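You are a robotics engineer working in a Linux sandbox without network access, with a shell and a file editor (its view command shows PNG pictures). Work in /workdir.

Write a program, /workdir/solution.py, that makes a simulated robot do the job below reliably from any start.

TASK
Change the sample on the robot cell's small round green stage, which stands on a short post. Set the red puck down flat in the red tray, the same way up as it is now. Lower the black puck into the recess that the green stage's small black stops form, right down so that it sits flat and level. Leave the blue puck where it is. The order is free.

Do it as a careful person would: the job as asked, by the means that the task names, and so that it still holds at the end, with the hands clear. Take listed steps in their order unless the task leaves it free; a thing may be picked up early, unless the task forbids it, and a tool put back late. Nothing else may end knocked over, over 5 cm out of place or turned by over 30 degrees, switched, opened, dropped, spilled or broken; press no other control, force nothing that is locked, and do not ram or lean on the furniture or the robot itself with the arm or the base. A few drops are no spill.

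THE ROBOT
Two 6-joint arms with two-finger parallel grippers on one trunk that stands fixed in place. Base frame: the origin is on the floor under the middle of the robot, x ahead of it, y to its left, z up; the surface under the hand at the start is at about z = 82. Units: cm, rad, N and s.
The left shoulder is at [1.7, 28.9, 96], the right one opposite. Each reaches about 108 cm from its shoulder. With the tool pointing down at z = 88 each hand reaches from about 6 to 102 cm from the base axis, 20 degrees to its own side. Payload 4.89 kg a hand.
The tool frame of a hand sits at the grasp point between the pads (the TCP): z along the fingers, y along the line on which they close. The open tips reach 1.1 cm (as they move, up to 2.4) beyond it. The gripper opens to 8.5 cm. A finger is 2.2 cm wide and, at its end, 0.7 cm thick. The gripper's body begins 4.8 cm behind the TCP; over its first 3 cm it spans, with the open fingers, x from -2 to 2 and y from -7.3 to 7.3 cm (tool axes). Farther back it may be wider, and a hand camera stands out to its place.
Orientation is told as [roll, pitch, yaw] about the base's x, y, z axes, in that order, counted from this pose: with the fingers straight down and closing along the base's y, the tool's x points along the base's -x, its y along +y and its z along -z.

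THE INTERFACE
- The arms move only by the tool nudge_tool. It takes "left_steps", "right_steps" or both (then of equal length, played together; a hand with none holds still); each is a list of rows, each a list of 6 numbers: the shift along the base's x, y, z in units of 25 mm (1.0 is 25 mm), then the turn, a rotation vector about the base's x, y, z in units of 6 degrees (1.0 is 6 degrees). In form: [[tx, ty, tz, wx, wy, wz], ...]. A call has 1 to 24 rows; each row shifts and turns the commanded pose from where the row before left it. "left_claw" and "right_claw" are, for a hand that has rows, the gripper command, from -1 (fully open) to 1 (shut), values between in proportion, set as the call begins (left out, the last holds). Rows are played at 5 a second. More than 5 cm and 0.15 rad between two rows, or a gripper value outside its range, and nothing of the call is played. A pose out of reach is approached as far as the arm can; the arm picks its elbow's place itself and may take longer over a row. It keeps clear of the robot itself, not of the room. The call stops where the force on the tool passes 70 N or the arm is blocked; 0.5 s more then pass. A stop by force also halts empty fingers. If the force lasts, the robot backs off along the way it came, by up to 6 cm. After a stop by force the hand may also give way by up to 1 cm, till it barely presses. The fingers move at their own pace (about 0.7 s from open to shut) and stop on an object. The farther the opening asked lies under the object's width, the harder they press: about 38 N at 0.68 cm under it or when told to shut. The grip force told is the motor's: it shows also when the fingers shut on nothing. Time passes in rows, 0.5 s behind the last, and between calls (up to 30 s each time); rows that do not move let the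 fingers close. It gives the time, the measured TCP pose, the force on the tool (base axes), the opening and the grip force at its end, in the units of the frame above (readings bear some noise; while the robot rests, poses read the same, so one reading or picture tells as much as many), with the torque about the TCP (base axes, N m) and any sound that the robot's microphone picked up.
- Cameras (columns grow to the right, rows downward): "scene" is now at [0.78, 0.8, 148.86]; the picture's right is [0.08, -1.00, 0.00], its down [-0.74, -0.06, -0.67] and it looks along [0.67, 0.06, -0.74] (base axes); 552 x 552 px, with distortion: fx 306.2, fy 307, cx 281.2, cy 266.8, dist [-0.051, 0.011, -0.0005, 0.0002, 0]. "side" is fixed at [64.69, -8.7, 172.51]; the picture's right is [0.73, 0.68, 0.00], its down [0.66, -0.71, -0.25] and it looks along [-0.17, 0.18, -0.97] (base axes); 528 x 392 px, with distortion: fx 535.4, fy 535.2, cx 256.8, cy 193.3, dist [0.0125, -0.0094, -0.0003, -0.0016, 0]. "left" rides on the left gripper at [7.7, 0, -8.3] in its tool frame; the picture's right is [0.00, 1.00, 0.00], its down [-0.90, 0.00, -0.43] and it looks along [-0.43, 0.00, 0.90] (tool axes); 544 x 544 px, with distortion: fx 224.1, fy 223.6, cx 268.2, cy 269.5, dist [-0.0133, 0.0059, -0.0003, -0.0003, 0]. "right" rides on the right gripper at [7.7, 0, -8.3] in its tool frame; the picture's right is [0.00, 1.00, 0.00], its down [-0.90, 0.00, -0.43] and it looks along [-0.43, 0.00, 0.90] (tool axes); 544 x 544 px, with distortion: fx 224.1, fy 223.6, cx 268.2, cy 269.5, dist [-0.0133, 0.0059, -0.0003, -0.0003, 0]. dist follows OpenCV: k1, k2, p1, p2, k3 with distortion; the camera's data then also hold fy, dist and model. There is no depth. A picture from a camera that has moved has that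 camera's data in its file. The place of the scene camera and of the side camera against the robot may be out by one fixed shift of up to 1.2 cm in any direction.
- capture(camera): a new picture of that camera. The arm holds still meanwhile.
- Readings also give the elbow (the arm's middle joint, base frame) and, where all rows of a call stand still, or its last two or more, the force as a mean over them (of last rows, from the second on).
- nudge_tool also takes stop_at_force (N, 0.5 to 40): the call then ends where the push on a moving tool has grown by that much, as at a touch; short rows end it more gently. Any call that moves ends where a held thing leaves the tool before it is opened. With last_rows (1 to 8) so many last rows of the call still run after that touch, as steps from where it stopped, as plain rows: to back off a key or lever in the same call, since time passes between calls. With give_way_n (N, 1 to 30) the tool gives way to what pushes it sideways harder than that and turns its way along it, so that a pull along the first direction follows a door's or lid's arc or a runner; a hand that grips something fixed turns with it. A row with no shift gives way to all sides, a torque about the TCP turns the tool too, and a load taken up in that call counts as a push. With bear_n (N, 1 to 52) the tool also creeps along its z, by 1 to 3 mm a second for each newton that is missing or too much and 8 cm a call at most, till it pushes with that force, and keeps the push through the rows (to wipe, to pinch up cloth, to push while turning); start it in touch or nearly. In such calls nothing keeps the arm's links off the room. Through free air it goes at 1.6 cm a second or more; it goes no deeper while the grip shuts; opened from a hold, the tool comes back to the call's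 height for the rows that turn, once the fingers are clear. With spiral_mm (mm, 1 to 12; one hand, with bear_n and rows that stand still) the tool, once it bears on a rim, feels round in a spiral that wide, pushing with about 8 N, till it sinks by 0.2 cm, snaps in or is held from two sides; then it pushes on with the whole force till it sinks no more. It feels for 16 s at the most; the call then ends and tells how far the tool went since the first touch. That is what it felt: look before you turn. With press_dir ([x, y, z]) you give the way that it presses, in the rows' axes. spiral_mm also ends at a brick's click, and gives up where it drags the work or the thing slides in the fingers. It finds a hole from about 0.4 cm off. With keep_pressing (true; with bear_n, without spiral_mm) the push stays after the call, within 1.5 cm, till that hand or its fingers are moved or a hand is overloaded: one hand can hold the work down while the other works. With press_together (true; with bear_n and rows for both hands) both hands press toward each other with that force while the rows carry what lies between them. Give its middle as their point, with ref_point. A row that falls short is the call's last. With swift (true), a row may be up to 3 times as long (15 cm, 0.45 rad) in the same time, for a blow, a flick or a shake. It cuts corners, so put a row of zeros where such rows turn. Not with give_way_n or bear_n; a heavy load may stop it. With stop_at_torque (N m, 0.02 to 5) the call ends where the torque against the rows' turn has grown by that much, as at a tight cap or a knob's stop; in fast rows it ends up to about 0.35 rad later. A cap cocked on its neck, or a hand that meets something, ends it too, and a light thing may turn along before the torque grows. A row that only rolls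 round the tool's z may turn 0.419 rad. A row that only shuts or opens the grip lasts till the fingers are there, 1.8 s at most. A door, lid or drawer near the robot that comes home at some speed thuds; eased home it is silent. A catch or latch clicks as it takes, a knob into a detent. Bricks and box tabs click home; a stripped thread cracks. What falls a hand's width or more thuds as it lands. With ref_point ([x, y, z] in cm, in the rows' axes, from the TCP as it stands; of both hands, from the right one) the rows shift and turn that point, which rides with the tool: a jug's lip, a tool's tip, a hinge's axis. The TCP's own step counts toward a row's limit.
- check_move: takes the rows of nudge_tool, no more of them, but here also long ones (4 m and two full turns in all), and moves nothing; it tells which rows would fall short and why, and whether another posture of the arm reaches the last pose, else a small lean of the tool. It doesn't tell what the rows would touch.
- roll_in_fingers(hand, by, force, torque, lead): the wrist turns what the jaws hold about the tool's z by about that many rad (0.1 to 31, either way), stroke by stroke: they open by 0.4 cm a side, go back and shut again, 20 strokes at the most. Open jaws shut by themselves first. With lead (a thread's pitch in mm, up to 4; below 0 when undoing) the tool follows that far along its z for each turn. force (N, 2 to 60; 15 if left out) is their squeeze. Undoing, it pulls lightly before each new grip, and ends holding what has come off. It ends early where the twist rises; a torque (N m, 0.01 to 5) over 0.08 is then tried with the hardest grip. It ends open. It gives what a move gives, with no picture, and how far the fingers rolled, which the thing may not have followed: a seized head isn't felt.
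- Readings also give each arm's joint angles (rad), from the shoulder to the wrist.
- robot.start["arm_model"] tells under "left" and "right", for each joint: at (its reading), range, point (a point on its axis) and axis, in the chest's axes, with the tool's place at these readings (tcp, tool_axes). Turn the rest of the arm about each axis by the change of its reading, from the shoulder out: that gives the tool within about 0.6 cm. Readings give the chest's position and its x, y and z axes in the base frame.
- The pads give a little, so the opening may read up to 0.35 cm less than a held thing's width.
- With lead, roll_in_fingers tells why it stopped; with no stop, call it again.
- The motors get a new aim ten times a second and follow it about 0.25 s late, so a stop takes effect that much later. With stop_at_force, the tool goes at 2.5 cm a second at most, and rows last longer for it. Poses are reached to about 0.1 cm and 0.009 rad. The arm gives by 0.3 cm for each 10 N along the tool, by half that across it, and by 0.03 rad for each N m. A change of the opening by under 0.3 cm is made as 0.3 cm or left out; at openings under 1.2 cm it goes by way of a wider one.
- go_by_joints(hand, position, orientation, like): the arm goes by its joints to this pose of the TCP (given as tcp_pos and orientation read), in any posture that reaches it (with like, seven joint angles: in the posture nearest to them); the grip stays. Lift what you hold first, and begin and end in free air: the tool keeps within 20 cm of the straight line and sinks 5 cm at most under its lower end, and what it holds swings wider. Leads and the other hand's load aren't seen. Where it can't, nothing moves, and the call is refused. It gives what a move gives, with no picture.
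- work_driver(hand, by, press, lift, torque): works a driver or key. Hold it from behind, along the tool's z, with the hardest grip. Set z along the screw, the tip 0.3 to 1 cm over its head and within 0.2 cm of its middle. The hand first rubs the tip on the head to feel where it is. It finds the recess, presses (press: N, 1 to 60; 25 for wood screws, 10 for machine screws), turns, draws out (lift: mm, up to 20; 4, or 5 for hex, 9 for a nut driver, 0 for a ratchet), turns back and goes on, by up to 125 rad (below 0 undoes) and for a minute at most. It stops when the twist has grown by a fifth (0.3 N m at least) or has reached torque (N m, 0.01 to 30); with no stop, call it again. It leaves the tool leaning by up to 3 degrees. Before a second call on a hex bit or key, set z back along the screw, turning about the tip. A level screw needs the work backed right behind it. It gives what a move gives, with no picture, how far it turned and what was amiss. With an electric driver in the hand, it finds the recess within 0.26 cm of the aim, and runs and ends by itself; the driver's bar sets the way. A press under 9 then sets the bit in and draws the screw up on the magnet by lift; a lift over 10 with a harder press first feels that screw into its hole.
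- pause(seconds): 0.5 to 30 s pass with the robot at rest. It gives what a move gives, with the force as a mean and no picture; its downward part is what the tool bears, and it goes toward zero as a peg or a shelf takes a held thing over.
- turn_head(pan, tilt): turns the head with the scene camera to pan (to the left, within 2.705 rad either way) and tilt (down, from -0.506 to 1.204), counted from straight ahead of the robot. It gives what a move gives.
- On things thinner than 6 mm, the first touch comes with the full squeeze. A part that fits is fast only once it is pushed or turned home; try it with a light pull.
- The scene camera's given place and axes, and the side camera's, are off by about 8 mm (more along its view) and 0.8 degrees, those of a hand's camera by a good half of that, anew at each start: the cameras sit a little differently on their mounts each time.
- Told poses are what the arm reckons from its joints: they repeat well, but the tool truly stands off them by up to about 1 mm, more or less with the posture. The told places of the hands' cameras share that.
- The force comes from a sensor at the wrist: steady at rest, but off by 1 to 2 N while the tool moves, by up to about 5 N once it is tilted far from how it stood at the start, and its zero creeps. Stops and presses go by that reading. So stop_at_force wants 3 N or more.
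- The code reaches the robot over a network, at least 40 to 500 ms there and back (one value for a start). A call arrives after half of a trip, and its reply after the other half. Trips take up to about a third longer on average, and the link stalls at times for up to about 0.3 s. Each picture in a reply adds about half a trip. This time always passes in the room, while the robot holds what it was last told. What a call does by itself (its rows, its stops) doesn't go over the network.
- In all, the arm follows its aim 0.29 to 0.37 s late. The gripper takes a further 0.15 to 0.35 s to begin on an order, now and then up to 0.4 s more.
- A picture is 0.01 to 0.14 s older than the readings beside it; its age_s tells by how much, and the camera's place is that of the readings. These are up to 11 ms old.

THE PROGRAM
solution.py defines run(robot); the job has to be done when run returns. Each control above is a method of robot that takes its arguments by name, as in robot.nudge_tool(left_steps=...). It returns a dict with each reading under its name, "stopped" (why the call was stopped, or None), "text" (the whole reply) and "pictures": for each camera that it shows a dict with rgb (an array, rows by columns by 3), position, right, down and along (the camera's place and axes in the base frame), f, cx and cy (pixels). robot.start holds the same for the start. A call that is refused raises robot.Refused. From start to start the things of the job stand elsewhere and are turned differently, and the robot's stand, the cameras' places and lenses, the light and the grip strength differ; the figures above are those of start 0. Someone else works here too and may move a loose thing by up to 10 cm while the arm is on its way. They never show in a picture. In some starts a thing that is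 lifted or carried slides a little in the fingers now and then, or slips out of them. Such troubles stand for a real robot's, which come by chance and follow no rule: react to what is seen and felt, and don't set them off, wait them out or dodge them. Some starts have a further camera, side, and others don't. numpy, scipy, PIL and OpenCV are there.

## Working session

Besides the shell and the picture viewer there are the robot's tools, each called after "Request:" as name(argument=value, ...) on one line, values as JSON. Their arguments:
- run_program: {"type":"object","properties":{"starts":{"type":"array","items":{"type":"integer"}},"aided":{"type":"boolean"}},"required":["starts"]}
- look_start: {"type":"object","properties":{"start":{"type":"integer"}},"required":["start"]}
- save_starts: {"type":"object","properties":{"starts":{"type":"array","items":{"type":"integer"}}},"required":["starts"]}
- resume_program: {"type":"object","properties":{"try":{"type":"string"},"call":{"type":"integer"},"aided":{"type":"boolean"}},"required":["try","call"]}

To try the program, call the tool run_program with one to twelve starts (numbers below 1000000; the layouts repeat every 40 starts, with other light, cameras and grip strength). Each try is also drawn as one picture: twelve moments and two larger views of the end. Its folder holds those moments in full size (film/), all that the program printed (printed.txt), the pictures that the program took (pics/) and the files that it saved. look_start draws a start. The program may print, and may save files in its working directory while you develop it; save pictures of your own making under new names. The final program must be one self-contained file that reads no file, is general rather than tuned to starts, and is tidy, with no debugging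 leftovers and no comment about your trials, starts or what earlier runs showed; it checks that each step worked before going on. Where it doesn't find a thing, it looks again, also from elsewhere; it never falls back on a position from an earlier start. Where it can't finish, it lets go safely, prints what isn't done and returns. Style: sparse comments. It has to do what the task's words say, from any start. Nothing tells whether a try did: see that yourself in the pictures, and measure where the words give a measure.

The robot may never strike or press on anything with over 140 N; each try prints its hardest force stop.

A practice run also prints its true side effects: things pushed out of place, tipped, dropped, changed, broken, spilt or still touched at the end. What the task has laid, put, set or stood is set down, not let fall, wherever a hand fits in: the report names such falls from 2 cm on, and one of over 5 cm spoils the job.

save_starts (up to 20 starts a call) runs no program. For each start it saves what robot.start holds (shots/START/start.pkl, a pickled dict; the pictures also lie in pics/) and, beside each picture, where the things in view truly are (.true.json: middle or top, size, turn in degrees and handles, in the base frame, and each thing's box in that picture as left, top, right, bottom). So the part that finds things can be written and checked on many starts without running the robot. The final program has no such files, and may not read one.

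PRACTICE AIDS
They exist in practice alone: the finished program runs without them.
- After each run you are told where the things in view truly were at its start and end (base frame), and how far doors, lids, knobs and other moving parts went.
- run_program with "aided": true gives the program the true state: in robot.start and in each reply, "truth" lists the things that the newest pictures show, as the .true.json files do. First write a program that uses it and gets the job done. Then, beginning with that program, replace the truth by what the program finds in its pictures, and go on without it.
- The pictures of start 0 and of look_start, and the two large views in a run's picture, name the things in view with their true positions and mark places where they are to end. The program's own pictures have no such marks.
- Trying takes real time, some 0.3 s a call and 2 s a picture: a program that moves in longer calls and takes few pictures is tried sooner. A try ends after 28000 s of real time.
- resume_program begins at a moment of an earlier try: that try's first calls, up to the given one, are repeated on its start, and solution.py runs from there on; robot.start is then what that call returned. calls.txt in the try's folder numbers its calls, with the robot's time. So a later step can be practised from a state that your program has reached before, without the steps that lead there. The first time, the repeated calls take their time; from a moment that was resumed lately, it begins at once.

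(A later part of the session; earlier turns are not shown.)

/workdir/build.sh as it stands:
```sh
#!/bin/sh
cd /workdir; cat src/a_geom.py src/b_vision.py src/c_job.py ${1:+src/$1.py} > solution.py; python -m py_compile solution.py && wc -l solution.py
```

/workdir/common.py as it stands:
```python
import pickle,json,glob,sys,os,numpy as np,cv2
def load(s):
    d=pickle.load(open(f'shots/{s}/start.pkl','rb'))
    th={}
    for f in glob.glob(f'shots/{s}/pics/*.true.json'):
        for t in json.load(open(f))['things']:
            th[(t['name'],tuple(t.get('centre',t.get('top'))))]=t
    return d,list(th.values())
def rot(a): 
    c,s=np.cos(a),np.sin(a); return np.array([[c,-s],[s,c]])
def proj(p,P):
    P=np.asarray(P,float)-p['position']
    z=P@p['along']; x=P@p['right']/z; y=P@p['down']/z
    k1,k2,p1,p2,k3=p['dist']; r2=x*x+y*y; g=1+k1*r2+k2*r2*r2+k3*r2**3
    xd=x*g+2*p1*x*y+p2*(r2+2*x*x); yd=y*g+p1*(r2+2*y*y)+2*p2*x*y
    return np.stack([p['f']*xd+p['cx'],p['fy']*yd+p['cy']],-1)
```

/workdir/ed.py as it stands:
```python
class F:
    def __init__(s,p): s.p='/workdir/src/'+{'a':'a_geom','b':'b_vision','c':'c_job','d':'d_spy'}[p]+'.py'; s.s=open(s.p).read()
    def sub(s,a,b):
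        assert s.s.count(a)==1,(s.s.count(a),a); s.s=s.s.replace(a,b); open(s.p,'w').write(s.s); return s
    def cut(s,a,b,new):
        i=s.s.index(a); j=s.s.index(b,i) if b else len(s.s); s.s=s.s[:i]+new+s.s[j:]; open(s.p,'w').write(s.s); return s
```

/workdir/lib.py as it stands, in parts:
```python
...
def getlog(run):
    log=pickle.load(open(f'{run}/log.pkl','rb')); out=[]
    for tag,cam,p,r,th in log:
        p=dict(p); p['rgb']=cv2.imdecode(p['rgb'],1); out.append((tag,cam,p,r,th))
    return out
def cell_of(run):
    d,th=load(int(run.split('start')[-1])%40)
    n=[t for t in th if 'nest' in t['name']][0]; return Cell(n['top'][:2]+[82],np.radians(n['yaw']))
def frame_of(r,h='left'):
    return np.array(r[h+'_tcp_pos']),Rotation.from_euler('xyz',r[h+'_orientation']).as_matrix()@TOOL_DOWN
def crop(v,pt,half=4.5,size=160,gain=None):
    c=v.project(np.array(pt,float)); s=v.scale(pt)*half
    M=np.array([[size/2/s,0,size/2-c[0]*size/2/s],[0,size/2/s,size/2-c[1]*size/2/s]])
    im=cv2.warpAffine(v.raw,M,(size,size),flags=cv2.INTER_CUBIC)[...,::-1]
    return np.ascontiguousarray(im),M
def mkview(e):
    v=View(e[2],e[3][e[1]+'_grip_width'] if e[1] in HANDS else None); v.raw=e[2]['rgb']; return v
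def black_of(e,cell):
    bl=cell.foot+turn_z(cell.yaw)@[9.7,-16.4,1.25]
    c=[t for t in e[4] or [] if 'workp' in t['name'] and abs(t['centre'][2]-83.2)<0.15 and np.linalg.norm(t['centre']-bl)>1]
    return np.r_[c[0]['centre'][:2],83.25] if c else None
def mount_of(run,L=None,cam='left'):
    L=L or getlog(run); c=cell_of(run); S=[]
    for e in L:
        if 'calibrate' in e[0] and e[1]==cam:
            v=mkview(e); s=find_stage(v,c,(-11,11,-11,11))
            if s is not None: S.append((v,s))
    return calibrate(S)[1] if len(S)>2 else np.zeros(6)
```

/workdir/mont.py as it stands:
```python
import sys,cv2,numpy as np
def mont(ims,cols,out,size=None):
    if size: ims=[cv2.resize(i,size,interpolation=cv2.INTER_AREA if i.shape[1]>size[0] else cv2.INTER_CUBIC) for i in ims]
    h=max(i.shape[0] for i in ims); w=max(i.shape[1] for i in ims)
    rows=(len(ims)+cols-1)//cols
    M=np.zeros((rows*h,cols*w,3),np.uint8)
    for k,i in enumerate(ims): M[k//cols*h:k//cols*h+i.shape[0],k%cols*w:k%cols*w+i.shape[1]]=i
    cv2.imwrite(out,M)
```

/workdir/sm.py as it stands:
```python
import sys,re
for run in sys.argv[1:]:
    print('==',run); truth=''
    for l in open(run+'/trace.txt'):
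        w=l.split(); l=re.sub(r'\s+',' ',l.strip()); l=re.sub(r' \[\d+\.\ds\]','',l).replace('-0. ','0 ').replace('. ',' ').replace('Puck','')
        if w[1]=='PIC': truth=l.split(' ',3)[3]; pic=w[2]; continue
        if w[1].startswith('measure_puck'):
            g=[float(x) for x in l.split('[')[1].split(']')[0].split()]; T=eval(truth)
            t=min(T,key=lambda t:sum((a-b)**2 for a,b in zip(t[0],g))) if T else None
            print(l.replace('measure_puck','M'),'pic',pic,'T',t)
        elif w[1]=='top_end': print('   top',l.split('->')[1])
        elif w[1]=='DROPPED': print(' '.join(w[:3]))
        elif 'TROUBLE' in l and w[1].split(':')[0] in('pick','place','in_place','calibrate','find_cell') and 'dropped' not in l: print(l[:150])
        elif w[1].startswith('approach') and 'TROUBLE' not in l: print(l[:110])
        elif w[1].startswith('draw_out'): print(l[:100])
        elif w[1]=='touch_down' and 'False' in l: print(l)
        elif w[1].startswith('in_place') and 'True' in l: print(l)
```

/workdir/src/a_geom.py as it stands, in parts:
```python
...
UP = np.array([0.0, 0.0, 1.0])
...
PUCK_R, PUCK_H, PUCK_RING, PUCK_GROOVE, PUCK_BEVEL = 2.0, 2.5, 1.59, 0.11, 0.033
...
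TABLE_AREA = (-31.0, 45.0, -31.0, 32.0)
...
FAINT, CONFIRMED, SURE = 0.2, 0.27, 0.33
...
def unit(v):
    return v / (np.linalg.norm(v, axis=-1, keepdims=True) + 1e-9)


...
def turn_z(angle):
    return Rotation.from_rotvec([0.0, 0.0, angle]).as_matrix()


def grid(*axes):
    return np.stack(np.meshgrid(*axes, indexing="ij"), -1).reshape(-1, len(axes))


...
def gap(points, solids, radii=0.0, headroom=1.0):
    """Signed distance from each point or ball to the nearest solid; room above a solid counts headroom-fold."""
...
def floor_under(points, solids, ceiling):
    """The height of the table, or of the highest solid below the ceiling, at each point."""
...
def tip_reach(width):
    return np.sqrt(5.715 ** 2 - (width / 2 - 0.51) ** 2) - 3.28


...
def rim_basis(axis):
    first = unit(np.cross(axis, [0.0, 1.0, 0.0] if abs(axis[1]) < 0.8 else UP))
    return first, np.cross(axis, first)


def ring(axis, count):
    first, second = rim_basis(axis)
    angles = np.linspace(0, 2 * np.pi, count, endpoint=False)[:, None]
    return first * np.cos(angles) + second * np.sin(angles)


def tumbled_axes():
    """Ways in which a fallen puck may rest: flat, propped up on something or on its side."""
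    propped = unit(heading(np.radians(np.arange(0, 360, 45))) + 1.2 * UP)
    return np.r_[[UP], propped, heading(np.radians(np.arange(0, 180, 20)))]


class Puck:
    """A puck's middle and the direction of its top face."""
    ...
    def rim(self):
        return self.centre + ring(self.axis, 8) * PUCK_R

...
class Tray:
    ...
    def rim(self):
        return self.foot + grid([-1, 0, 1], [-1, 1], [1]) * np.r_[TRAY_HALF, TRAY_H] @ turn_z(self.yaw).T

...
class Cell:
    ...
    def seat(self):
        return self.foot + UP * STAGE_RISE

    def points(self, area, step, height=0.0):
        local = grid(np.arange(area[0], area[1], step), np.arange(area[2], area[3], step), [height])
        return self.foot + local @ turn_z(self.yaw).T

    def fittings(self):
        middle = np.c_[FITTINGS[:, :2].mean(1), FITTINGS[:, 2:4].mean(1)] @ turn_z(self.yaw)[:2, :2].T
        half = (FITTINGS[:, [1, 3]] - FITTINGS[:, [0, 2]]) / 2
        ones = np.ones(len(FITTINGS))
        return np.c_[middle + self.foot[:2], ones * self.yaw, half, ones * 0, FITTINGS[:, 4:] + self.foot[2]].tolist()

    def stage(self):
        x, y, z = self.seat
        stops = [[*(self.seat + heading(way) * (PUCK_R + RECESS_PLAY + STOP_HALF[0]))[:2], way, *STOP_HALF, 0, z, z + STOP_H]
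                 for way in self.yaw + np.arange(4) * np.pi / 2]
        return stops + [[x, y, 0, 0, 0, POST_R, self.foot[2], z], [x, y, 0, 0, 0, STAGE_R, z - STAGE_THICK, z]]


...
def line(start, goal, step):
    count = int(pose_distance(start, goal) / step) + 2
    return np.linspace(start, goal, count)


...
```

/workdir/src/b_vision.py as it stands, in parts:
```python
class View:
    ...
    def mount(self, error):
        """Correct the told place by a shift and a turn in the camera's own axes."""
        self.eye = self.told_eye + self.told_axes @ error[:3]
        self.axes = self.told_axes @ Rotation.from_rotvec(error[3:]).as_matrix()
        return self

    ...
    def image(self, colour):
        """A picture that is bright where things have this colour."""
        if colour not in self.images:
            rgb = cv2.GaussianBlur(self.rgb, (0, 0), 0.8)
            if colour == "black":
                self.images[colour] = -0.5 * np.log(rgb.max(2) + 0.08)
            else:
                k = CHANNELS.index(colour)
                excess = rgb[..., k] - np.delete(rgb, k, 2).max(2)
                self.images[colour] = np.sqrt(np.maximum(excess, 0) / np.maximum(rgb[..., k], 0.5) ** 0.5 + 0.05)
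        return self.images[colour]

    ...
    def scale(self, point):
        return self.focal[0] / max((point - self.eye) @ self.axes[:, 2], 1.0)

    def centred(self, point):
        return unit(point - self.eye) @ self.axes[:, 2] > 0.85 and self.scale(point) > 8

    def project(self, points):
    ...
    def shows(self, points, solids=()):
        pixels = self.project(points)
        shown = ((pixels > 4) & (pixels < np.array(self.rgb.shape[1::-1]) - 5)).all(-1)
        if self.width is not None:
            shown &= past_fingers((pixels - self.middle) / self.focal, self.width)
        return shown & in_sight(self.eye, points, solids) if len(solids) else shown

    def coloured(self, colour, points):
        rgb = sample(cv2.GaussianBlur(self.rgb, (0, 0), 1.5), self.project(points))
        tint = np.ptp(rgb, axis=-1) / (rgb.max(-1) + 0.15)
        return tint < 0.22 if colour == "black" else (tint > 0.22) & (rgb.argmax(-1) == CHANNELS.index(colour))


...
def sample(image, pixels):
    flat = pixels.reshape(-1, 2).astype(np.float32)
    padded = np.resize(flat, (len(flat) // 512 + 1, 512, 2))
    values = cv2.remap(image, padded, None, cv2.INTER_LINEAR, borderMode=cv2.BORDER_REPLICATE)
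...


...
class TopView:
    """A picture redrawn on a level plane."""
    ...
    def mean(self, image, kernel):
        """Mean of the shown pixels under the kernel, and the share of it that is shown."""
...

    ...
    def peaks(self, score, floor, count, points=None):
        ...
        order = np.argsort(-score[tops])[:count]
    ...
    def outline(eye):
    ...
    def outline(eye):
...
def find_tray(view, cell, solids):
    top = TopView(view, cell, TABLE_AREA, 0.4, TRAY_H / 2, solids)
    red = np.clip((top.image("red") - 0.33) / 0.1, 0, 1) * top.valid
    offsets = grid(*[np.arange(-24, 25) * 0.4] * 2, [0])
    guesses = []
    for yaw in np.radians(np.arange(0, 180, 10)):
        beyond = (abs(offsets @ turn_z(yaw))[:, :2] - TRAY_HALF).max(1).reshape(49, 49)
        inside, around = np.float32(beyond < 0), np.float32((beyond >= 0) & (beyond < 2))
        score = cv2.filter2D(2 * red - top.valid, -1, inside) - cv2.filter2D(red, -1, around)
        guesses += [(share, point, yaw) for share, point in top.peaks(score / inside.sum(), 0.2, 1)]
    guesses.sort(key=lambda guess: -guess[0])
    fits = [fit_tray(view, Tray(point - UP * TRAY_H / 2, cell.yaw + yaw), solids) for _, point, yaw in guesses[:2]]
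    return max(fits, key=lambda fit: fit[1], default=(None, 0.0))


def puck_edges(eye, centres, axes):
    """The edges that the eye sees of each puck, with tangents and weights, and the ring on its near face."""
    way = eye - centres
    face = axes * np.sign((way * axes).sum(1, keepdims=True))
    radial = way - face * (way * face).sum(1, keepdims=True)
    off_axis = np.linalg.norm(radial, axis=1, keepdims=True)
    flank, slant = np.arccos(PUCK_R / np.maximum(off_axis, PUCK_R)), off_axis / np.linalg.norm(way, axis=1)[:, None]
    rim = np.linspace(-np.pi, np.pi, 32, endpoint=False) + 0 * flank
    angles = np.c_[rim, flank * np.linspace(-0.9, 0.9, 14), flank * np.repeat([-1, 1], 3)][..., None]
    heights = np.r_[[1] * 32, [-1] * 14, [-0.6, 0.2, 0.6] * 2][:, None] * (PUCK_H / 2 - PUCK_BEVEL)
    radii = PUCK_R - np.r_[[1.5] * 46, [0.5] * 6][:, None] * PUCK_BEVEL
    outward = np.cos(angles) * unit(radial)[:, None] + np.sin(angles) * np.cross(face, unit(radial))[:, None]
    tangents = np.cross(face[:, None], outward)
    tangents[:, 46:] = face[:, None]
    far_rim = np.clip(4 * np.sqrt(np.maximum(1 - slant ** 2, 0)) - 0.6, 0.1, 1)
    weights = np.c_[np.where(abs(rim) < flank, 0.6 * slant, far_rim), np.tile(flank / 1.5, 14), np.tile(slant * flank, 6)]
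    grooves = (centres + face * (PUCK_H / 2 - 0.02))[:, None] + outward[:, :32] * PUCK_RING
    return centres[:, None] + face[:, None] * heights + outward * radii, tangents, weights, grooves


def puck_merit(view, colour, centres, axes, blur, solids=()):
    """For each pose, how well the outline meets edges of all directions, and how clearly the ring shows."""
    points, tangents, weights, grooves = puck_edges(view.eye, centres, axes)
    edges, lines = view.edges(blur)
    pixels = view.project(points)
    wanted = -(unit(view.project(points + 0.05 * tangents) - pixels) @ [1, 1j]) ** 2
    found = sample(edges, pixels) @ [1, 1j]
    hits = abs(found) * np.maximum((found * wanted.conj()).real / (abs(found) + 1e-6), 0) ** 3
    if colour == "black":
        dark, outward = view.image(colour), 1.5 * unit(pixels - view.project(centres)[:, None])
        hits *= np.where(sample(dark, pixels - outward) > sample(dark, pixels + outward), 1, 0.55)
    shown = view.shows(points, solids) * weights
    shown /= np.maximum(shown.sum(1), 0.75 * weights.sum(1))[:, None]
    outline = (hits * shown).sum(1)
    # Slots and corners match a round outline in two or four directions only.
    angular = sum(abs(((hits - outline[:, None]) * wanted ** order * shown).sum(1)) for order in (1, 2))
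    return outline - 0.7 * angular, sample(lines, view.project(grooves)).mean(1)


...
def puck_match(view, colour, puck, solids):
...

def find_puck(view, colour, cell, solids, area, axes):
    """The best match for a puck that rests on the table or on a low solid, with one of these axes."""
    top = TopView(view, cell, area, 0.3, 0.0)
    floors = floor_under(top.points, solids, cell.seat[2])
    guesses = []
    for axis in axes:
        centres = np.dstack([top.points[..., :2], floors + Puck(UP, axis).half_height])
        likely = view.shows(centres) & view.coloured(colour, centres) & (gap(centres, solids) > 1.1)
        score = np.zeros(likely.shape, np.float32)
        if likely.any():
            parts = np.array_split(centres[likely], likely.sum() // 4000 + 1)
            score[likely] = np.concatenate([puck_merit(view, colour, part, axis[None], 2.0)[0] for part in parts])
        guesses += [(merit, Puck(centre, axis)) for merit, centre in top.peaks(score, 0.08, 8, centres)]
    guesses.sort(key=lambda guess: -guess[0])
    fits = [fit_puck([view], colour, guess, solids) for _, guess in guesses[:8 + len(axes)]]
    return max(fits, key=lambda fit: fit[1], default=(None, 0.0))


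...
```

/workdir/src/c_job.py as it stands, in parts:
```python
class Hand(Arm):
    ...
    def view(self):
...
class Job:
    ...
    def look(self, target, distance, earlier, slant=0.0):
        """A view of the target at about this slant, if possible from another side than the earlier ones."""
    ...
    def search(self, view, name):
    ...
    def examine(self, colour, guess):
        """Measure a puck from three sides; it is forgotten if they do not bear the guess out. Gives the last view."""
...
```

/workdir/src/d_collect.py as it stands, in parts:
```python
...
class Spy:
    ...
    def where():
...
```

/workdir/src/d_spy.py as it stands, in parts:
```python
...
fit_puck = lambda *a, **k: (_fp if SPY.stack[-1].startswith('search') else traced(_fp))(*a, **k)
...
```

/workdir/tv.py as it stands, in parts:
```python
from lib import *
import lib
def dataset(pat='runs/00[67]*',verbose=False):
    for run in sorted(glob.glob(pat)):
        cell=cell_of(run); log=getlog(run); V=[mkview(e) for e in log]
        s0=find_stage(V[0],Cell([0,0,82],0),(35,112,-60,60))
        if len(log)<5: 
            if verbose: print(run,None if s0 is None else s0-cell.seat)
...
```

```bash
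cd /workdir && cat > e42.py <<'EOF'
from ed import F
b=F('b')
b.sub('''def top_end(views, puck):''','''def groove_share(view, centre, axis, radius):
    """How much of a circle near this one shows as a thin dark line."""
    shade = np.sqrt(view.rgb + 0.05).mean(2)
    centres = centre + grid(*[np.linspace(-0.16, 0.16, 9)] * 2) @ np.array(rim_basis(axis))
    inner, middle, outer = (sample(shade, view.project(centres[:, None] + ring(axis, 192) * (radius + by)))
                            .reshape(-1, 12, 16).mean(2) for by in (-0.13, 0.0, 0.13))
    return (np.minimum(inner, outer) - middle > 0.016).mean(1).max()


def top_end(views, puck):''')
b.sub('''            signs.append(np.median(sample(lines, view.project(puck.centre + axis * PUCK_H / 2 + circle * PUCK_RING))) - 0.12)
''','''            marked, plain = (groove_share(view, puck.centre + axis * PUCK_H / 2, axis, r) for r in (PUCK_RING, 1.1))
            signs.append(marked - plain - 0.17)
''')
EOF
python e42.py; cat > t6.py <<'EOF'
from lib import *
res=[]
for run in sorted(glob.glob('runs/00[3-8]_*')):
    if not os.path.exists(run+'/log.pkl'): continue
    try: L=getlog(run); c=cell_of(run)
    except Exception as e: print(run,e); continue
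    r=[]
    for e in L:
        if e[1]!='left': continue
        b=black_of(e,c)
        if b is None: continue
        v=mkview(e)
        if v.scale(b)>10 and v.centred(b) and unit(v.eye-b)[2]>.75 and v.shows(Puck(b).rim()).all():
            p,m=fit_puck([v],'black',Puck(b),[])
            if m>.3: r.append((groove_share(v,p.centre+UP*1.25,UP,PUCK_RING)-groove_share(v,p.centre+UP*1.25,UP,1.1),v.scale(b)))
    if r: res.append((*np.mean(r,0).round(2).tolist(),len(r),run[5:]))
print(len(res),sorted(res)[:10])
EOF
python t6.py
cat > t7.py <<'EOF'
from lib import *
def dec(e): p=dict(e[2]); p['rgb']=cv2.imdecode(p['rgb'],1); return (e[0],e[1],p,e[3],e[4])
S=pickle.load(open('set_search.pkl','rb')); R=[]
for n,(run,i,e,m) in enumerate(S):
    if n%2!=int(sys.argv[1]): continue
    v=mkview(dec(e)).mount(m); cell=cell_of(run)
    solids=cell.fittings()+cell.stage()+Tray(cell.foot+turn_z(cell.yaw)@[-5.87,-14.9,0],cell.yaw+np.pi/2).solids()
    T=None
    for t in e[4]:
        if 'workp' in t['name']:
            p=np.array(t['centre']); pts=p+UP*.8+ring(UP,8)*.7
            if v.coloured('red',pts).mean()>.4 or np.linalg.norm(p-cell.foot-turn_z(cell.yaw)@[9.7,-16.4,1.25])<1.5: solids+=Puck(p).solids()
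            else: T=t
    top = TopView(v, cell, TABLE_AREA, 0.3, 0.0); floors = floor_under(top.points, solids, cell.seat[2]); guesses = []
    for axis in tumbled_axes():
        centres = np.dstack([top.points[..., :2], floors + Puck(UP, axis).half_height])
        likely = v.shows(centres) & v.coloured('black', centres) & (gap(centres, solids) > 1.1) & (gap(top.points+2*UP,cell.fittings())>1)
        if .1<abs(axis[2])<.9: likely&=gap(centres-UP*.0,solids)<2.4
        score = np.zeros(likely.shape, np.float32)
        if likely.any():
            parts = np.array_split(centres[likely], likely.sum() // 4000 + 1)
            score[likely] = np.concatenate([puck_merit(v, 'black', part, axis[None], 2.0)[0] for part in parts])
        guesses += [(merit, Puck(centre, axis)) for merit, centre in top.peaks(score, 0.08, 8, centres)]
    guesses.sort(key=lambda guess: -guess[0])
    fits = [fit_puck([v], 'black', g, solids) for _, g in guesses[:26]]
    R.append((n,T,[(p.centre,p.axis,m) for p,m in fits],solids))
pickle.dump(R,open(f'cand{sys.argv[1]}.pkl','wb'))
EOF
export OMP_NUM_THREADS=1; time (python t7.py 0 & python t7.py 1; wait)
```

```text
runs/003_start0 not enough values to unpack (expected 5, got 2)
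runs/004_start22 not enough values to unpack (expected 5, got 4)
runs/005_start22 OpenCV(4.12.0) /io/opencv/modules/imgcodecs/src/loadsave.cpp:1268: error: (-215:Assertion failed) buf.checkVector(1, CV_8U) > 0 in function 'imdecode_'

12 [(0.42, 12.93, 2, '006_start0'), (0.5, 11.93, 3, '007_start5'), (0.51, 10.73, 12, '008_start17'), (0.63, 11.17, 12, '008_start16'), (0.67, 11.79, 3, '007_start9'), (0.67, 11.99, 1, '007_start6'), (0.69, 10.61, 9, '008_start6'), (0.72, 12.24, 5, '007_start8'), (0.92, 12.4, 1, '006_start2'), (0.92, 12.69, 2, '007_start1')]
real	4m31.119s
user	8m35.069s
sys	0m22.997s
```

```bash
cd /workdir && cat > t8.py <<'EOF'
from lib import *
def dec(e): p=dict(e[2]); p['rgb']=cv2.imdecode(p['rgb'],1); return (e[0],e[1],p,e[3],e[4])
S=pickle.load(open('set_search.pkl','rb')); R=sum((pickle.load(open(f'cand{k}.pkl','rb')) for k in (0,1)),[])
P=[];N=[];miss=[]
for n,T,fits,solids in R:
    run,i,e,m=S[n]; v=mkview(dec(e)).mount(m)
    good=[f for f in fits if T and np.linalg.norm(f[0]-T['centre'])<1.3]; bad=[f for f in fits if not T or np.linalg.norm(f[0]-T['centre'])>3]
    def tile(f):
        im,M=crop(v,f[0],4,125); pts=puck_edges(v.eye,f[0][None],f[1][None])[0][0]
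        for q in v.project(pts)@M[:,:2].T+M[:,2]: cv2.circle(im,tuple(q.round().astype(int)),0,(0,255,0))
        cv2.putText(im,f'{f[2]:.2f} s{v.scale(f[0]):.0f} {run[14:]}',(2,11),0,.4,(0,255,255)); return (f[2],im)
    vis=T and v.shows(Puck(T['centre']).rim()+UP,solids).mean()>.7 and v.scale(np.array(T['centre']))>6
    if vis and good: P.append(tile(max(good,key=lambda f:f[2])))
    elif vis: P.append(tile((np.array(T['centre']),UP,0)))
    if bad: N.append(tile(max(bad,key=lambda f:f[2])))
P.sort(key=lambda x:x[0]); N.sort(key=lambda x:-x[0])
print(len(P),np.percentile([p[0] for p in P],[5,10,25,50,75]),len(N),np.percentile([p[0] for p in N],[25,50,75,90,100]))
mont([p[1] for p in P[:48:2]]+[p[1] for p in N[:36]],12,'v/a2.png')
EOF
python t8.py
```

```text
78 [0.   0.   0.25 0.39 0.46] 143 [0.32 0.36 0.41 0.49 0.56]
```

View /workdir/v/a2.png

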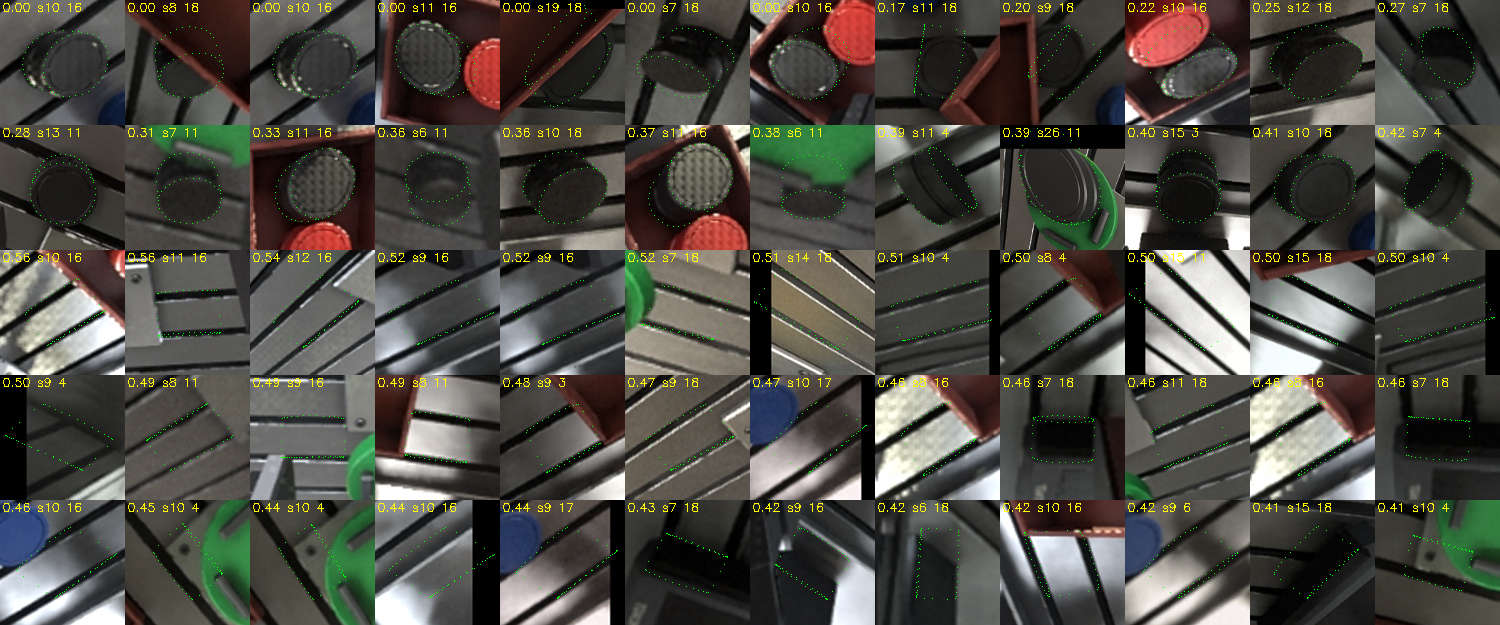

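```bash
cd /workdir && cat > e43.py <<'EOF'
from ed import F
b=F('b')
b.sub('''                self.images[colour] = -0.5 * np.log(rgb.max(2) + 0.08)''','''                tint = np.maximum(np.ptp(rgb, axis=2) - 0.25 * rgb.max(2), 0)
                self.images[colour] = -0.5 * np.log(rgb.max(2) + 6 * tint + 0.08)''')
b.sub('''    weights = np.c_[np.where(abs(rim) < flank, 0.6 * slant, far_rim), np.tile(flank / 1.5, 14), np.tile(slant * flank, 6)]''','''    sides = flank * (slant + 0.6 * slant ** 8)
    weights = np.c_[np.where(abs(rim) < flank, 0.6 * slant, far_rim), np.tile(flank / 1.5, 14), np.tile(sides, 6)]''')
b.sub('''    angular = sum(abs(((hits - outline[:, None]) * wanted ** order * shown).sum(1)) for order in (1, 2))
    return outline - 0.7 * angular, sample''','''    twofold, fourfold = abs((hits * wanted * shown).sum(1)), abs(((hits - outline[:, None]) * wanted ** 2 * shown).sum(1))
    return outline - twofold * (0.4 + 0.7 * twofold / (outline + 1e-6)) - 0.7 * fourfold, sample''')
b.cut('''    floors = floor_under(top.points, solids, cell.seat[2])''','''    return max(fits, key=lambda fit: fit[1], default=(None, 0.0))


def fit_held''','''    floors = floor_under(top.points, solids, cell.seat[2])
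    open_ground = gap(top.points + UP * PUCK_R, cell.fittings()) > 1.0
    flat, tumbled = [], []
    for axis in axes:
        shape = Puck(UP, axis)
        centres = np.dstack([top.points[..., :2], floors + shape.half_height])
        room, propped = gap(centres, solids), 0.2 < shape.tilt < 1.3
        likely = open_ground & view.shows(centres) & view.coloured(colour, centres) & (room > 1.1) & (room * propped < 2.4)
        score = np.zeros(likely.shape, np.float32)
        if likely.any():
            parts = np.array_split(centres[likely], likely.sum() // 4000 + 1)
            score[likely] = np.concatenate([puck_merit(view, colour, part, axis[None], 2.0)[0] for part in parts])
        guesses = tumbled if shape.tilt > 0.2 else flat
        guesses += [(merit, Puck(centre, axis)) for merit, centre in top.peaks(score, 0.08, 8, centres)]
    tumbled.sort(key=lambda guess: -guess[0])
    fits = [fit_puck([view], colour, guess, solids) for _, guess in flat + tumbled[:20]]
''')
EOF
cp -r src src_bak1; python e43.py; python - <<'EOF'
s=open('/workdir/t7.py').read()
i=s.index("    top = TopView"); j=s.index("    R.append")
s=s[:i]+'''    fits=[]; find_puck(v,'black',cell,solids,TABLE_AREA,tumbled_axes())
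'''+s[j:]
s=s.replace("S=pickle","import lib\n_f=lib.fit_puck\ndef f2(*a):\n    r=_f(*a); fits.append(r); return r\nlib.fit_puck=f2\nS=pickle",1)
open('/workdir/t7.py','w').write(s)
EOF
export OMP_NUM_THREADS=1; (python t7.py 0 & python t7.py 1; wait); sed -i 's/P\[:48:2\]/P[:24]/; s/N\[:36\]/N[:24]/' t8.py; python t8.py
```

```text
78 [0.   0.18 0.27 0.41 0.49] 143 [0.3  0.34 0.38 0.42 0.53]
```

View /workdir/v/a2.png

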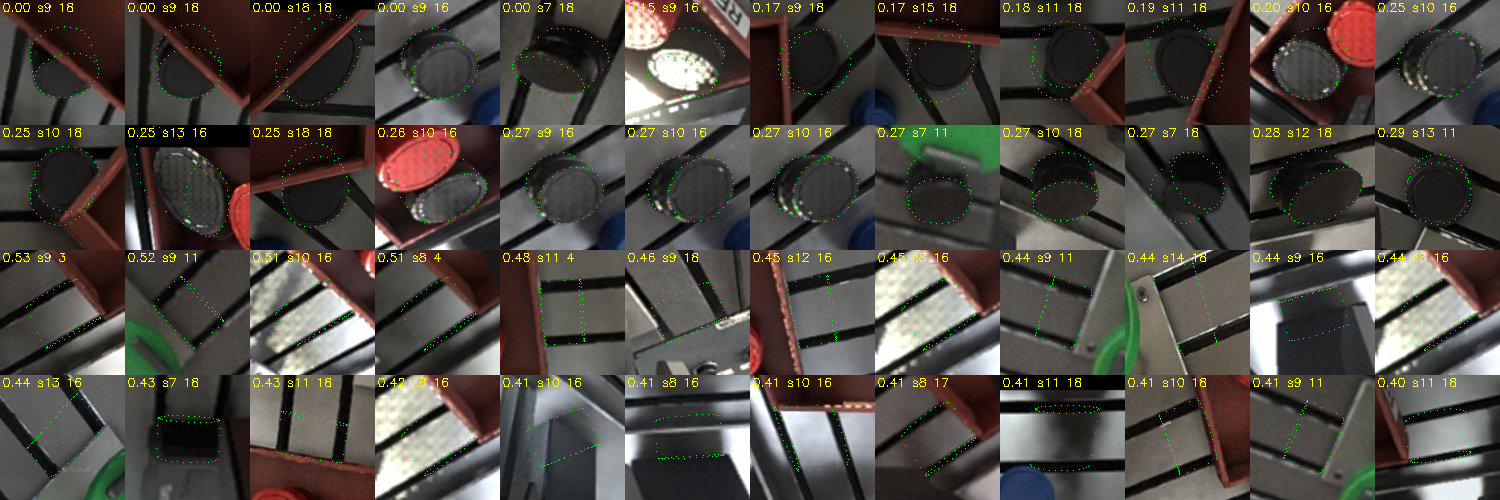

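```bash
cd /workdir && cat > e44.py <<'EOF'
from ed import F
b=F('b')
b.sub('''    sides = flank * (slant + 0.6 * slant ** 8)
    weights = np.c_[np.where(abs(rim) < flank, 0.6 * slant, far_rim), np.tile(flank / 1.5, 14), np.tile(sides, 6)]''','''    weights = np.c_[np.where(abs(rim) < flank, 0.6 * slant, far_rim), np.tile(flank / 1.5, 14), np.tile(slant * flank, 6)]''')
b.sub('''    twofold, fourfold = abs((hits * wanted * shown).sum(1)), abs(((hits - outline[:, None]) * wanted ** 2 * shown).sum(1))
    return outline - twofold * (0.4 + 0.7 * twofold / (outline + 1e-6)) - 0.7 * fourfold, sample''','''    angular = sum(abs(((hits - outline[:, None]) * wanted ** order * shown).sum(1)) for order in (1, 2))
    return outline - 0.7 * angular, sample''')
b.cut('''def find_puck(''','''def fit_held''','''def find_puck(views, colour, cell, solids, area, axes):
    """The best match in all views for a puck that rests on the table or on a low solid, with one of these axes."""
    top = TopView(views[0], cell, area, 0.3, 0.0)
    floors = floor_under(top.points, solids, cell.seat[2])
    open_ground = gap(top.points + UP * PUCK_R, cell.fittings()) > 1.0
    flat, tumbled = [], []
    for axis in axes:
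        shape = Puck(UP, axis)
        centres = np.dstack([top.points[..., :2], floors + shape.half_height])
        room, propped = gap(centres, solids), 0.2 < shape.tilt < 1.3
        likely = open_ground & (room > 1.1) & (room * propped < 2.4)
        for view in views:
            likely &= view.shows(centres) & view.coloured(colour, centres)
        score = np.float32(likely)
        for view in views:
            live = score > 0.08
            if live.any():
                parts = np.array_split(centres[live], live.sum() // 4000 + 1)
                merits = [puck_merit(view, colour, part, axis[None], 2.0)[0] for part in parts]
                score[live] = np.minimum(score[live], np.concatenate(merits))
        guesses = tumbled if shape.tilt > 0.2 else flat
        guesses += [(merit, Puck(centre, axis)) for merit, centre in top.peaks(score, 0.08, 8, centres)]
    tumbled.sort(key=lambda guess: -guess[0])
    pucks = [fit_puck(views, colour, guess, solids)[0] for _, guess in flat + tumbled[:20]]
    fits = [(puck, min(puck_match(view, colour, puck, solids) for view in views)) for puck in pucks]
    return max(fits, key=lambda fit: fit[1], default=(None, 0.0))


''')
EOF
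python e44.py; cat > t9.py <<'EOF'
from lib import *
def dec(e): p=dict(e[2]); p['rgb']=cv2.imdecode(p['rgb'],1); return (e[0],e[1],p,e[3],e[4])
E=pickle.load(open('set_exam.pkl','rb')); R=[]
for n,(run,pic,es,m,col,c,a,merit,T) in enumerate(E):
    if n%2!=int(sys.argv[1]): continue
    V=[mkview(dec(e)).mount(m) for e in es[:2]]; cell=cell_of(run)
    solids=cell.fittings()+cell.stage()+Tray(cell.foot+turn_z(cell.yaw)@[-5.87,-14.9,0],cell.yaw+np.pi/2).solids()
    for t in es[1][4]:
        if 'workp' in t['name'] and not (T and np.linalg.norm(np.array(t['centre'])-T['centre'])<2): solids+=Puck(t['centre']).solids()
    p,me=find_puck(V,col,cell,solids,TABLE_AREA,tumbled_axes())
    R.append((n,run[5:],pic,col,T and T['tilt'],round(merit,2),round(float(me),2),bool(T and p and np.linalg.norm(p.centre-T['centre'])<1.5)))
pickle.dump(R,open(f'cand{sys.argv[1]}.pkl','wb'))
EOF
cat > t10.py <<'EOF'
import pickle,numpy as np
R=sum((pickle.load(open(f'cand{k}.pkl','rb')) for k in (0,1)),[])
for col in ('red','black'):
    print(col,'true',sorted((r[6],r[4]) for r in R if r[3]==col and r[7])[:12],sum(r[3]==col and r[7] for r in R))
    print(col,'none',sorted(r[6] for r in R if r[3]==col and r[4] is None))
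    for r in R:
        if r[3]==col and r[4] is not None and not r[7]: print(' miss',r)
EOF
export OMP_NUM_THREADS=1; time (python t9.py 0 & python t9.py 1; wait); python t10.py
```

```text
red true [(0.25, 166), (0.26, 0), (0.28, 0), (0.29, 0), (0.3, 0), (0.3, 0), (0.3, 0), (0.32, 90), (0.36, 0), (0.37, 0), (0.37, 166), (0.38, 0)] 72
red none [0.15, 0.15, 0.15, 0.15, 0.17]
black true [(0.22, 0), (0.23, 0), (0.23, 12), (0.24, 180), (0.25, 180), (0.26, 180), (0.28, 0), (0.28, 0), (0.28, 180), (0.29, 180), (0.31, 0), (0.32, 0)] 35
black none [0.16, 0.17, 0.17, 0.21, 0.21, 0.21, 0.22, 0.22, 0.22, 0.22, 0.23, 0.23, 0.24, 0.25, 0.26, 0.26, 0.28]
 miss (18, '009_start18', 69, 'black', 0, 0.1, 0.19, False)
 miss (24, '009_start6', 26, 'black', 0, 0.36, 0.19, False)
real	2m38.351s
user	5m4.458s
sys	0m5.465s
```

```bash
cd /workdir && python sm.py runs/011_start4 runs/011_start11 runs/011_start18 runs/012_start* runs/009_start1* | grep " M:" > v/allM.txt; python - <<'EOF'
import re,numpy as np
F={}
for l in open('/workdir/v/allM.txt'):
    n=[float(x) for x in re.findall(r'-?\d+\.?\d*(?:e[-+]?\d+)?',l.split('->')[1])]
    true=len(n)>11 and np.linalg.norm(np.array(n[:3])-n[8:11])<3
    k='flat' if abs(n[5])>.97 else 'lying' if abs(n[5])<.2 else 'prop'
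    F.setdefault((l.split()[1],k,bool(true)),[]).append(n[6])
for k in sorted(F): print(k,len(F[k]),sorted(F[k],reverse=not k[2])[:7])
EOF
cat > t11.py <<'EOF'
from lib import *
def dec(e): p=dict(e[2]); p['rgb']=cv2.imdecode(p['rgb'],1); return (e[0],e[1],p,e[3],e[4])
E=pickle.load(open('set_exam.pkl','rb')); ims=[]
for n in (18,24):
    run,pic,es,m,col,c,a,merit,T=E[n]; print(T['centre'],c)
    for e in es:
        v=mkview(dec(e)).mount(m); ims.append(crop(v,T['centre'],5,200)[0]); print(v.coloured(col,np.array([T['centre']])),puck_match(v,col,Puck(c,a),[]))
mont(ims,6,'v/a1.png')
EOF
python t11.py
```

```text
('M:black', 'flat', True) 50 [0.26, 0.26, 0.28, 0.29, 0.3, 0.3, 0.3]
('M:black', 'lying', False) 231 [0.17, 0.17, 0.16, 0.15, 0.15, 0.15, 0.15]
('M:black', 'lying', True) 47 [0.37, 0.39, 0.39, 0.39, 0.41, 0.42, 0.42]
('M:black', 'prop', False) 175 [0.3, 0.3, 0.28, 0.28, 0.27, 0.27, 0.27]
('M:black', 'prop', True) 1 [0.1]
('M:red', 'flat', True) 51 [0.47, 0.48, 0.49, 0.49, 0.5, 0.5, 0.51]
('M:red', 'lying', False) 178 [0.22, 0.19, 0.19, 0.19, 0.18, 0.18, 0.18]
('M:red', 'lying', True) 27 [0.37, 0.41, 0.42, 0.42, 0.43, 0.43, 0.44]
('M:red', 'prop', False) 71 [0.23, 0.22, 0.21, 0.2, 0.19, 0.19, 0.18]
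('M:red', 'prop', True) 3 [0.11, 0.57, 0.65]
[85.1, -11.0, 83.2] [85.38, -11.5, 83.16]
[ True] 0.19680121272581189
[False] 0.0
[False] 0.16585791483768184
[73.6, -8.3, 91.2] [73.64, -8.38, 91.16]
[ True] 0.0
[ True] 0.45371386237493566
[ True] 0.5010188822242211
```

View /workdir/v/a1.png

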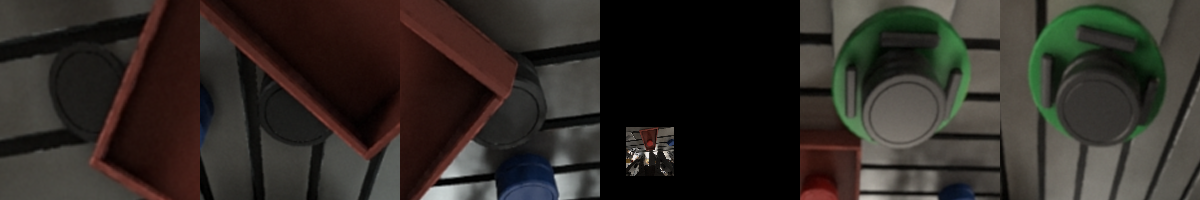

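```bash
cd /workdir && cat > e45.py <<'EOF'
from ed import F
F('a').sub("FAINT, CONFIRMED, SURE = 0.2, 0.27, 0.33","FAINT, SURE = 0.2, 0.33")
c=F('c')
c.sub('''    def search(self, view, name):
        if name == "tray":
            return find_tray(view, self.cell''','''    def search(self, views, name):
        if name == "tray":
            return find_tray(views[-1], self.cell''')
c.sub("return find_puck(view, name,","return find_puck(views, name,")
c.sub('''                seen, merit = self.search(view, name)
''','''                seen, merit = self.search([view], name)
''')
c.sub("self.search(view, name) if name","self.search([view], name) if name")
c.sub("if merit > CONFIRMED:","if merit > (FAINT if puck.tilt < 0.25 else SURE):")
c.cut('''        if name in self.astray:
            spots =''','''        return name in self.things''','''        astray, earlier = name in self.astray, []
        if astray:
            spots = np.r_[spots[2::-1], spots[3:], grid([0, -20, 22], [-2, -22, 18], [0])[1:], [[-8, 28, 0], [14, 32, 0]]]
        for spot in self.cell.foot + spots @ turn_z(self.cell.yaw).T:
            if name in self.things:
                break
            with suppress(Trouble):
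                # A fallen puck may rest in any way; it takes two views to tell it from slots and corners.
                earlier = [] if astray else earlier
                views = [self.look(spot, 23, earlier, slant) for slant in ((0.35, 0.35) if astray else (0.2,))]
                seen, merit = self.search(views, name)
                if merit > SURE and not astray:
                    self.things[name] = seen
                elif merit > FAINT and name != "tray":
                    self.examine(name, seen)
''')
F('a').sub("TABLE_AREA = (-31.0, 45.0, -31.0, 32.0)","TABLE_AREA = (-31.0, 45.0, -31.0, 45.0)")
EOF
python e45.py; for r in 012_start3 012_start16; do echo $r; grep "Tray(" runs/$r/trace.txt | sed 's/  */ /g; s/\[[0-9.]*s\]//; s/82\. *\]//' | awk '{printf "%s %s | ", $1, substr($0,index($0,"Tray(")+6)}' | cut -c1-1300; echo; grep -B1 "pick:red TROUBLE the left" runs/$r/trace.txt | grep nudge | sed 's/  */ /g' | cut -c1-90; done; grep "calibrate ->" runs/012*/trace.txt | grep -v None | sed 's/  */ /g'
```

```text
012_start3
23.8 69.42 -8.24 ,93.1), 0.59)  | 304.3 69.71 -8.05 ,93.8), 0.27)  | 738.6 69.74 -8.06 ,93.9), 0.32)  | 905.7 69.68 -7.53 ,94.0), 0.16)  | 905.7 69.68 -7.53 ,94.0), 0.16)  | 911.4 69.58 -8.21 ,94.0), 0.23)  | 918.3 69.82 -8.12 ,93.6), 0.33)  | 

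 144.5 . nudge l [69.62, -12.19, 85.98] [0.0, -0.006, -1.569] 4.82 0.0 [0.3, 0.4, 1.0] ["s
 178.5 . nudge l [69.63, -11.71, 86.11] [0.0, -0.351, -1.571] 4.82 0.4 [0.4, -0.1, 1.4] ["
 218.5 . nudge l [69.74, -11.13, 86.04] [0.0, -0.699, -1.745] 4.82 0.1 [1.4, -0.4, 1.8] ["
 251.9 . nudge l [69.73, -12.44, 85.99] [0.001, 0.173, -1.223] 4.82 0.1 [0.2, 0.2, 1.1] ["
 308.3 . nudge l [69.47, -11.91, 86.08] [0.004, -0.175, -1.222] 4.82 0.0 [0.3, -0.2, 0.9] 
 371.4 . nudge l [69.66, -11.87, 86.03] [-0.002, 0.174, 1.569] 4.82 0.2 [0.4, -0.2, 1.2] [
012_start16
22.3 68.97 -5.56 ,95.9), 0.55)  | 324.8 69.09 -5.7 ,95.5), 0.26)  | 

 224.2 . nudge l [68.67, -1.47, 85.97] [0.004, -0.001, 1.574] 4.81 0.0 [-0.2, 0.1, 0.1] ["
 255.7 . nudge l [68.38, -1.71, 86.0] [-0.002, 0.0, -1.4] 4.81 0.0 [-0.9, 0.4, 1.8] ["stop
runs/012_start16/trace.txt: 22.3 calibrate -> ([73.4 9.79 90. ], [-0.18 0. -0.22 0. -0. 0. ], 0.35) [0.0s]
runs/012_start3/trace.txt: 23.8 calibrate -> ([74.68 7. 90. ], [-0.48 0.61 0.95 -0. 0. -0. ], 0.32) [0.0s]
```

```bash
cd /workdir && cat > t12.py <<'EOF'
from lib import *
L=getlog('runs/012_start16'); m=mount_of('runs/012_start16',L); ims=[]
c=[e for e in L if abs(e[3]['left_grip_width']-4.8)<.1]
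c.sort(key=lambda e:-e[2]['rgb'][280:420,300:400].mean())
for e in c[:2]:
    v=mkview(e).mount(m); o,A=frame_of(e[3]); w=e[3]['left_grip_width']; tip=tip_reach(w)
    ys=np.arange(-.5,3.5,.01); bs=np.arange(-1,5,.01)
    P=np.stack(np.broadcast_arrays(0.8,w/2+ys[None],tip-bs[:,None]),-1)
    im=np.ascontiguousarray(sample(v.raw,v.project(o+P@A.T))[...,::-1]); im=(255*(im/255.)**.5).astype(np.uint8)
    for k in range(4): cv2.line(im,(50+100*k,0),(50+100*k,600),(0,255,0))
    for k in range(6): cv2.line(im,(0,100+100*k),(400,100+100*k),(0,255,0))
    ims.append(im)
cv2.imwrite('v/a1.png',np.hstack(ims+[cv2.resize(v.raw[270:420,270:420,::-1],(600,600),interpolation=cv2.INTER_CUBIC)]))
EOF
python t12.py
```

```text
(no output)
```

View /workdir/v/a1.png

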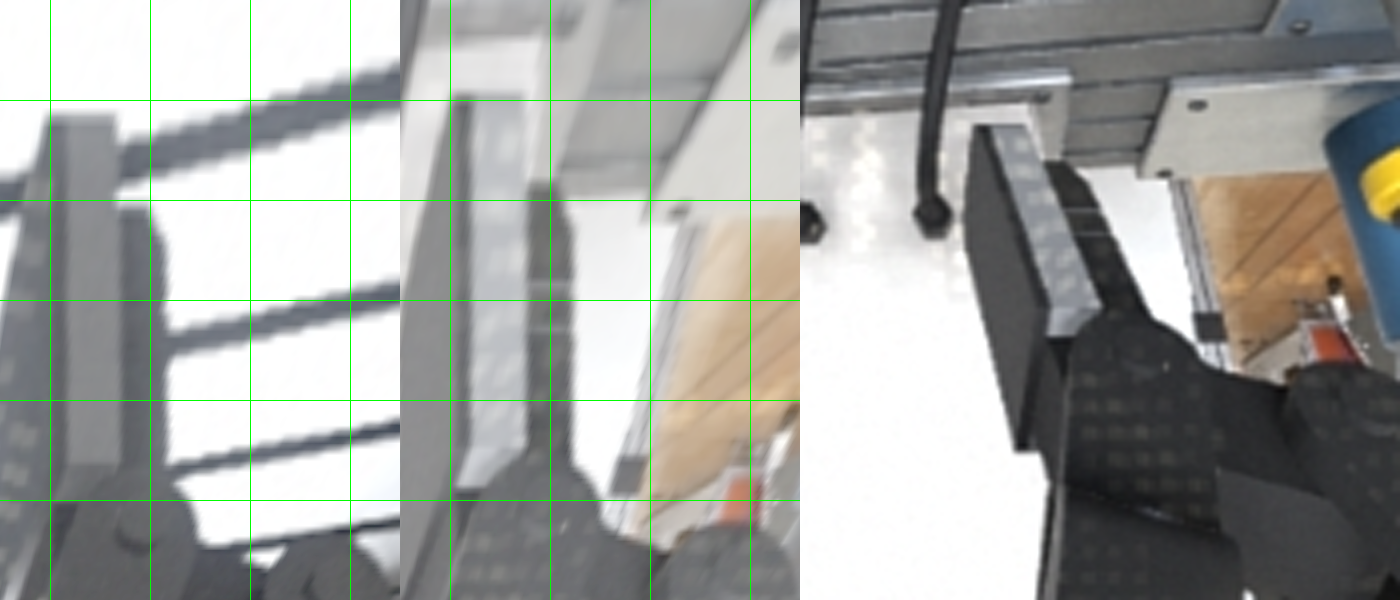

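```bash
cd /workdir && cat > e46.py <<'EOF'
from ed import F
a=F('a')
a.sub('''    balls = [(x, pad + 0.35, tip - back, 0.4) for x in (-0.8, 0, 0.8) for back in (0.35, 1.1)]
    balls += [(x, pad + 0.55, tip - back, 0.68) for x in (-0.55, 0.55) for back in (2.0, 3.1)]''','''    balls = [(x, pad + 0.35, tip - 0.35, 0.4) for x in (-0.8, 0, 0.8)]
    balls += [(x, pad + 0.65, tip - back, 0.7) for x in (-0.55, 0.55) for back in (1.25, 2.2, 3.1)]''')
a.cut('''    # By the faces of a lying puck''','''def poses_for''','''    # High up, for close quarters in the tray: by the wall of a flat puck, by the faces of a lying one.
    for sign in (-1, 1):
        options.append((Puck(UP * (tip + 0.4), sign * UP), 0.8))
        options.append((Puck(UP * (tip_reach(PUCK_H) + 0.45), [0, sign, 0]), 0.8))
        options.append((Puck(UP * (tip_reach(PUCK_H) + 1.0), [0, sign, 0]), 1.6))
    return options


''')
a.sub('''        options.append((Puck(UP * (tip_reach(PUCK_H) + 1.0), [0, sign, 0]), 1.6))
''','')
EOF
python e46.py; ./build.sh; python tplan3.py | cut -c1-170
```

```text
1363 solution.py
  0.06 held [0.   0.   1.89][-0. -0. -1.] take [ 5.5  76.3  -1.9  93.14  0.    0.  ] put [  5.5   71.22 -17.09  85.54   0.17   0.  ] [0. 0. 1.] 0.5s

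  22.19 held [0.59 0.   2.21][ 0.64 -0.    0.77] take [  4.7   71.79 -13.52  85.72   0.7    0.7 ] put [ 5.5  90.82 14.18 85.32  0.87  0.7 ] [-0. -0. -1.] 2.7s
  7.35 held [-0.74  0.    2.12][-0.77 -0.    0.64] take [ 5.5  90.87 13.92 85.18 -2.09 -0.87] put [ 5.5  78.17 12.85 85.15  0.84  0.7 ] [0.67 0.74 0.  ] 2.5s
  5.12 held [0.   0.   2.84][ 0. -1.  0.] take [ 4.   80.15 13.67 86.68  2.41  0.33] put [ 4.   80.15 13.67 86.68 -0.73 -0.33] [-0.67 -0.74  0.  ] 2.7s
  2.89 held [-0.74  0.    2.12][ 0.77 -0.   -0.64] take [ 5.5  78.17 12.85 85.15  0.84  0.7 ] put [ 5.5  90.87 13.92 85.18 -2.09 -0.87] [0. 0. 1.] 2.7s
  0.66 held [0.25 0.   2.18][-0.34 -0.   -0.94] take [ 5.5  91.18 14.47 85.38  1.05  0.35] put [  5.5   70.71 -17.18  85.78   0.17   0.35] [0. 0. 1.] 0.5s

  4.74 held [0.   0.   2.84][ 0. -1.  0.] take [  4.    64.3  -23.5   87.24   1.29   0.  ] put [ 4.   75.58  4.78 86.68 -0.87 -0.33] [-0.77 -0.64  0.  ] 2.7s
  2.64 held [-0.74  0.    2.12][ 0.77 -0.   -0.64] take [ 5.5  73.5   4.25 85.15  0.7   0.7 ] put [ 5.5  86.36  3.45 85.18 -2.09 -0.87] [0. 0. 1.] 2.7s
  0.42 held [0.25 0.   2.18][-0.34 -0.   -0.94] take [ 5.5  86.6   4.05 85.38  0.87  0.35] put [  5.5   61.94 -24.43  85.78  -0.     0.35] [0. 0. 1.] 0.5s

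  0.19 held [0.1  0.   2.06][-0.17 -0.   -0.98] take [  5.5   73.27 -18.47  85.29  -0.52   0.17] put [  5.5   69.34 -10.1   93.29   0.     0.17] [0. 0. 1.] 0.4s
```

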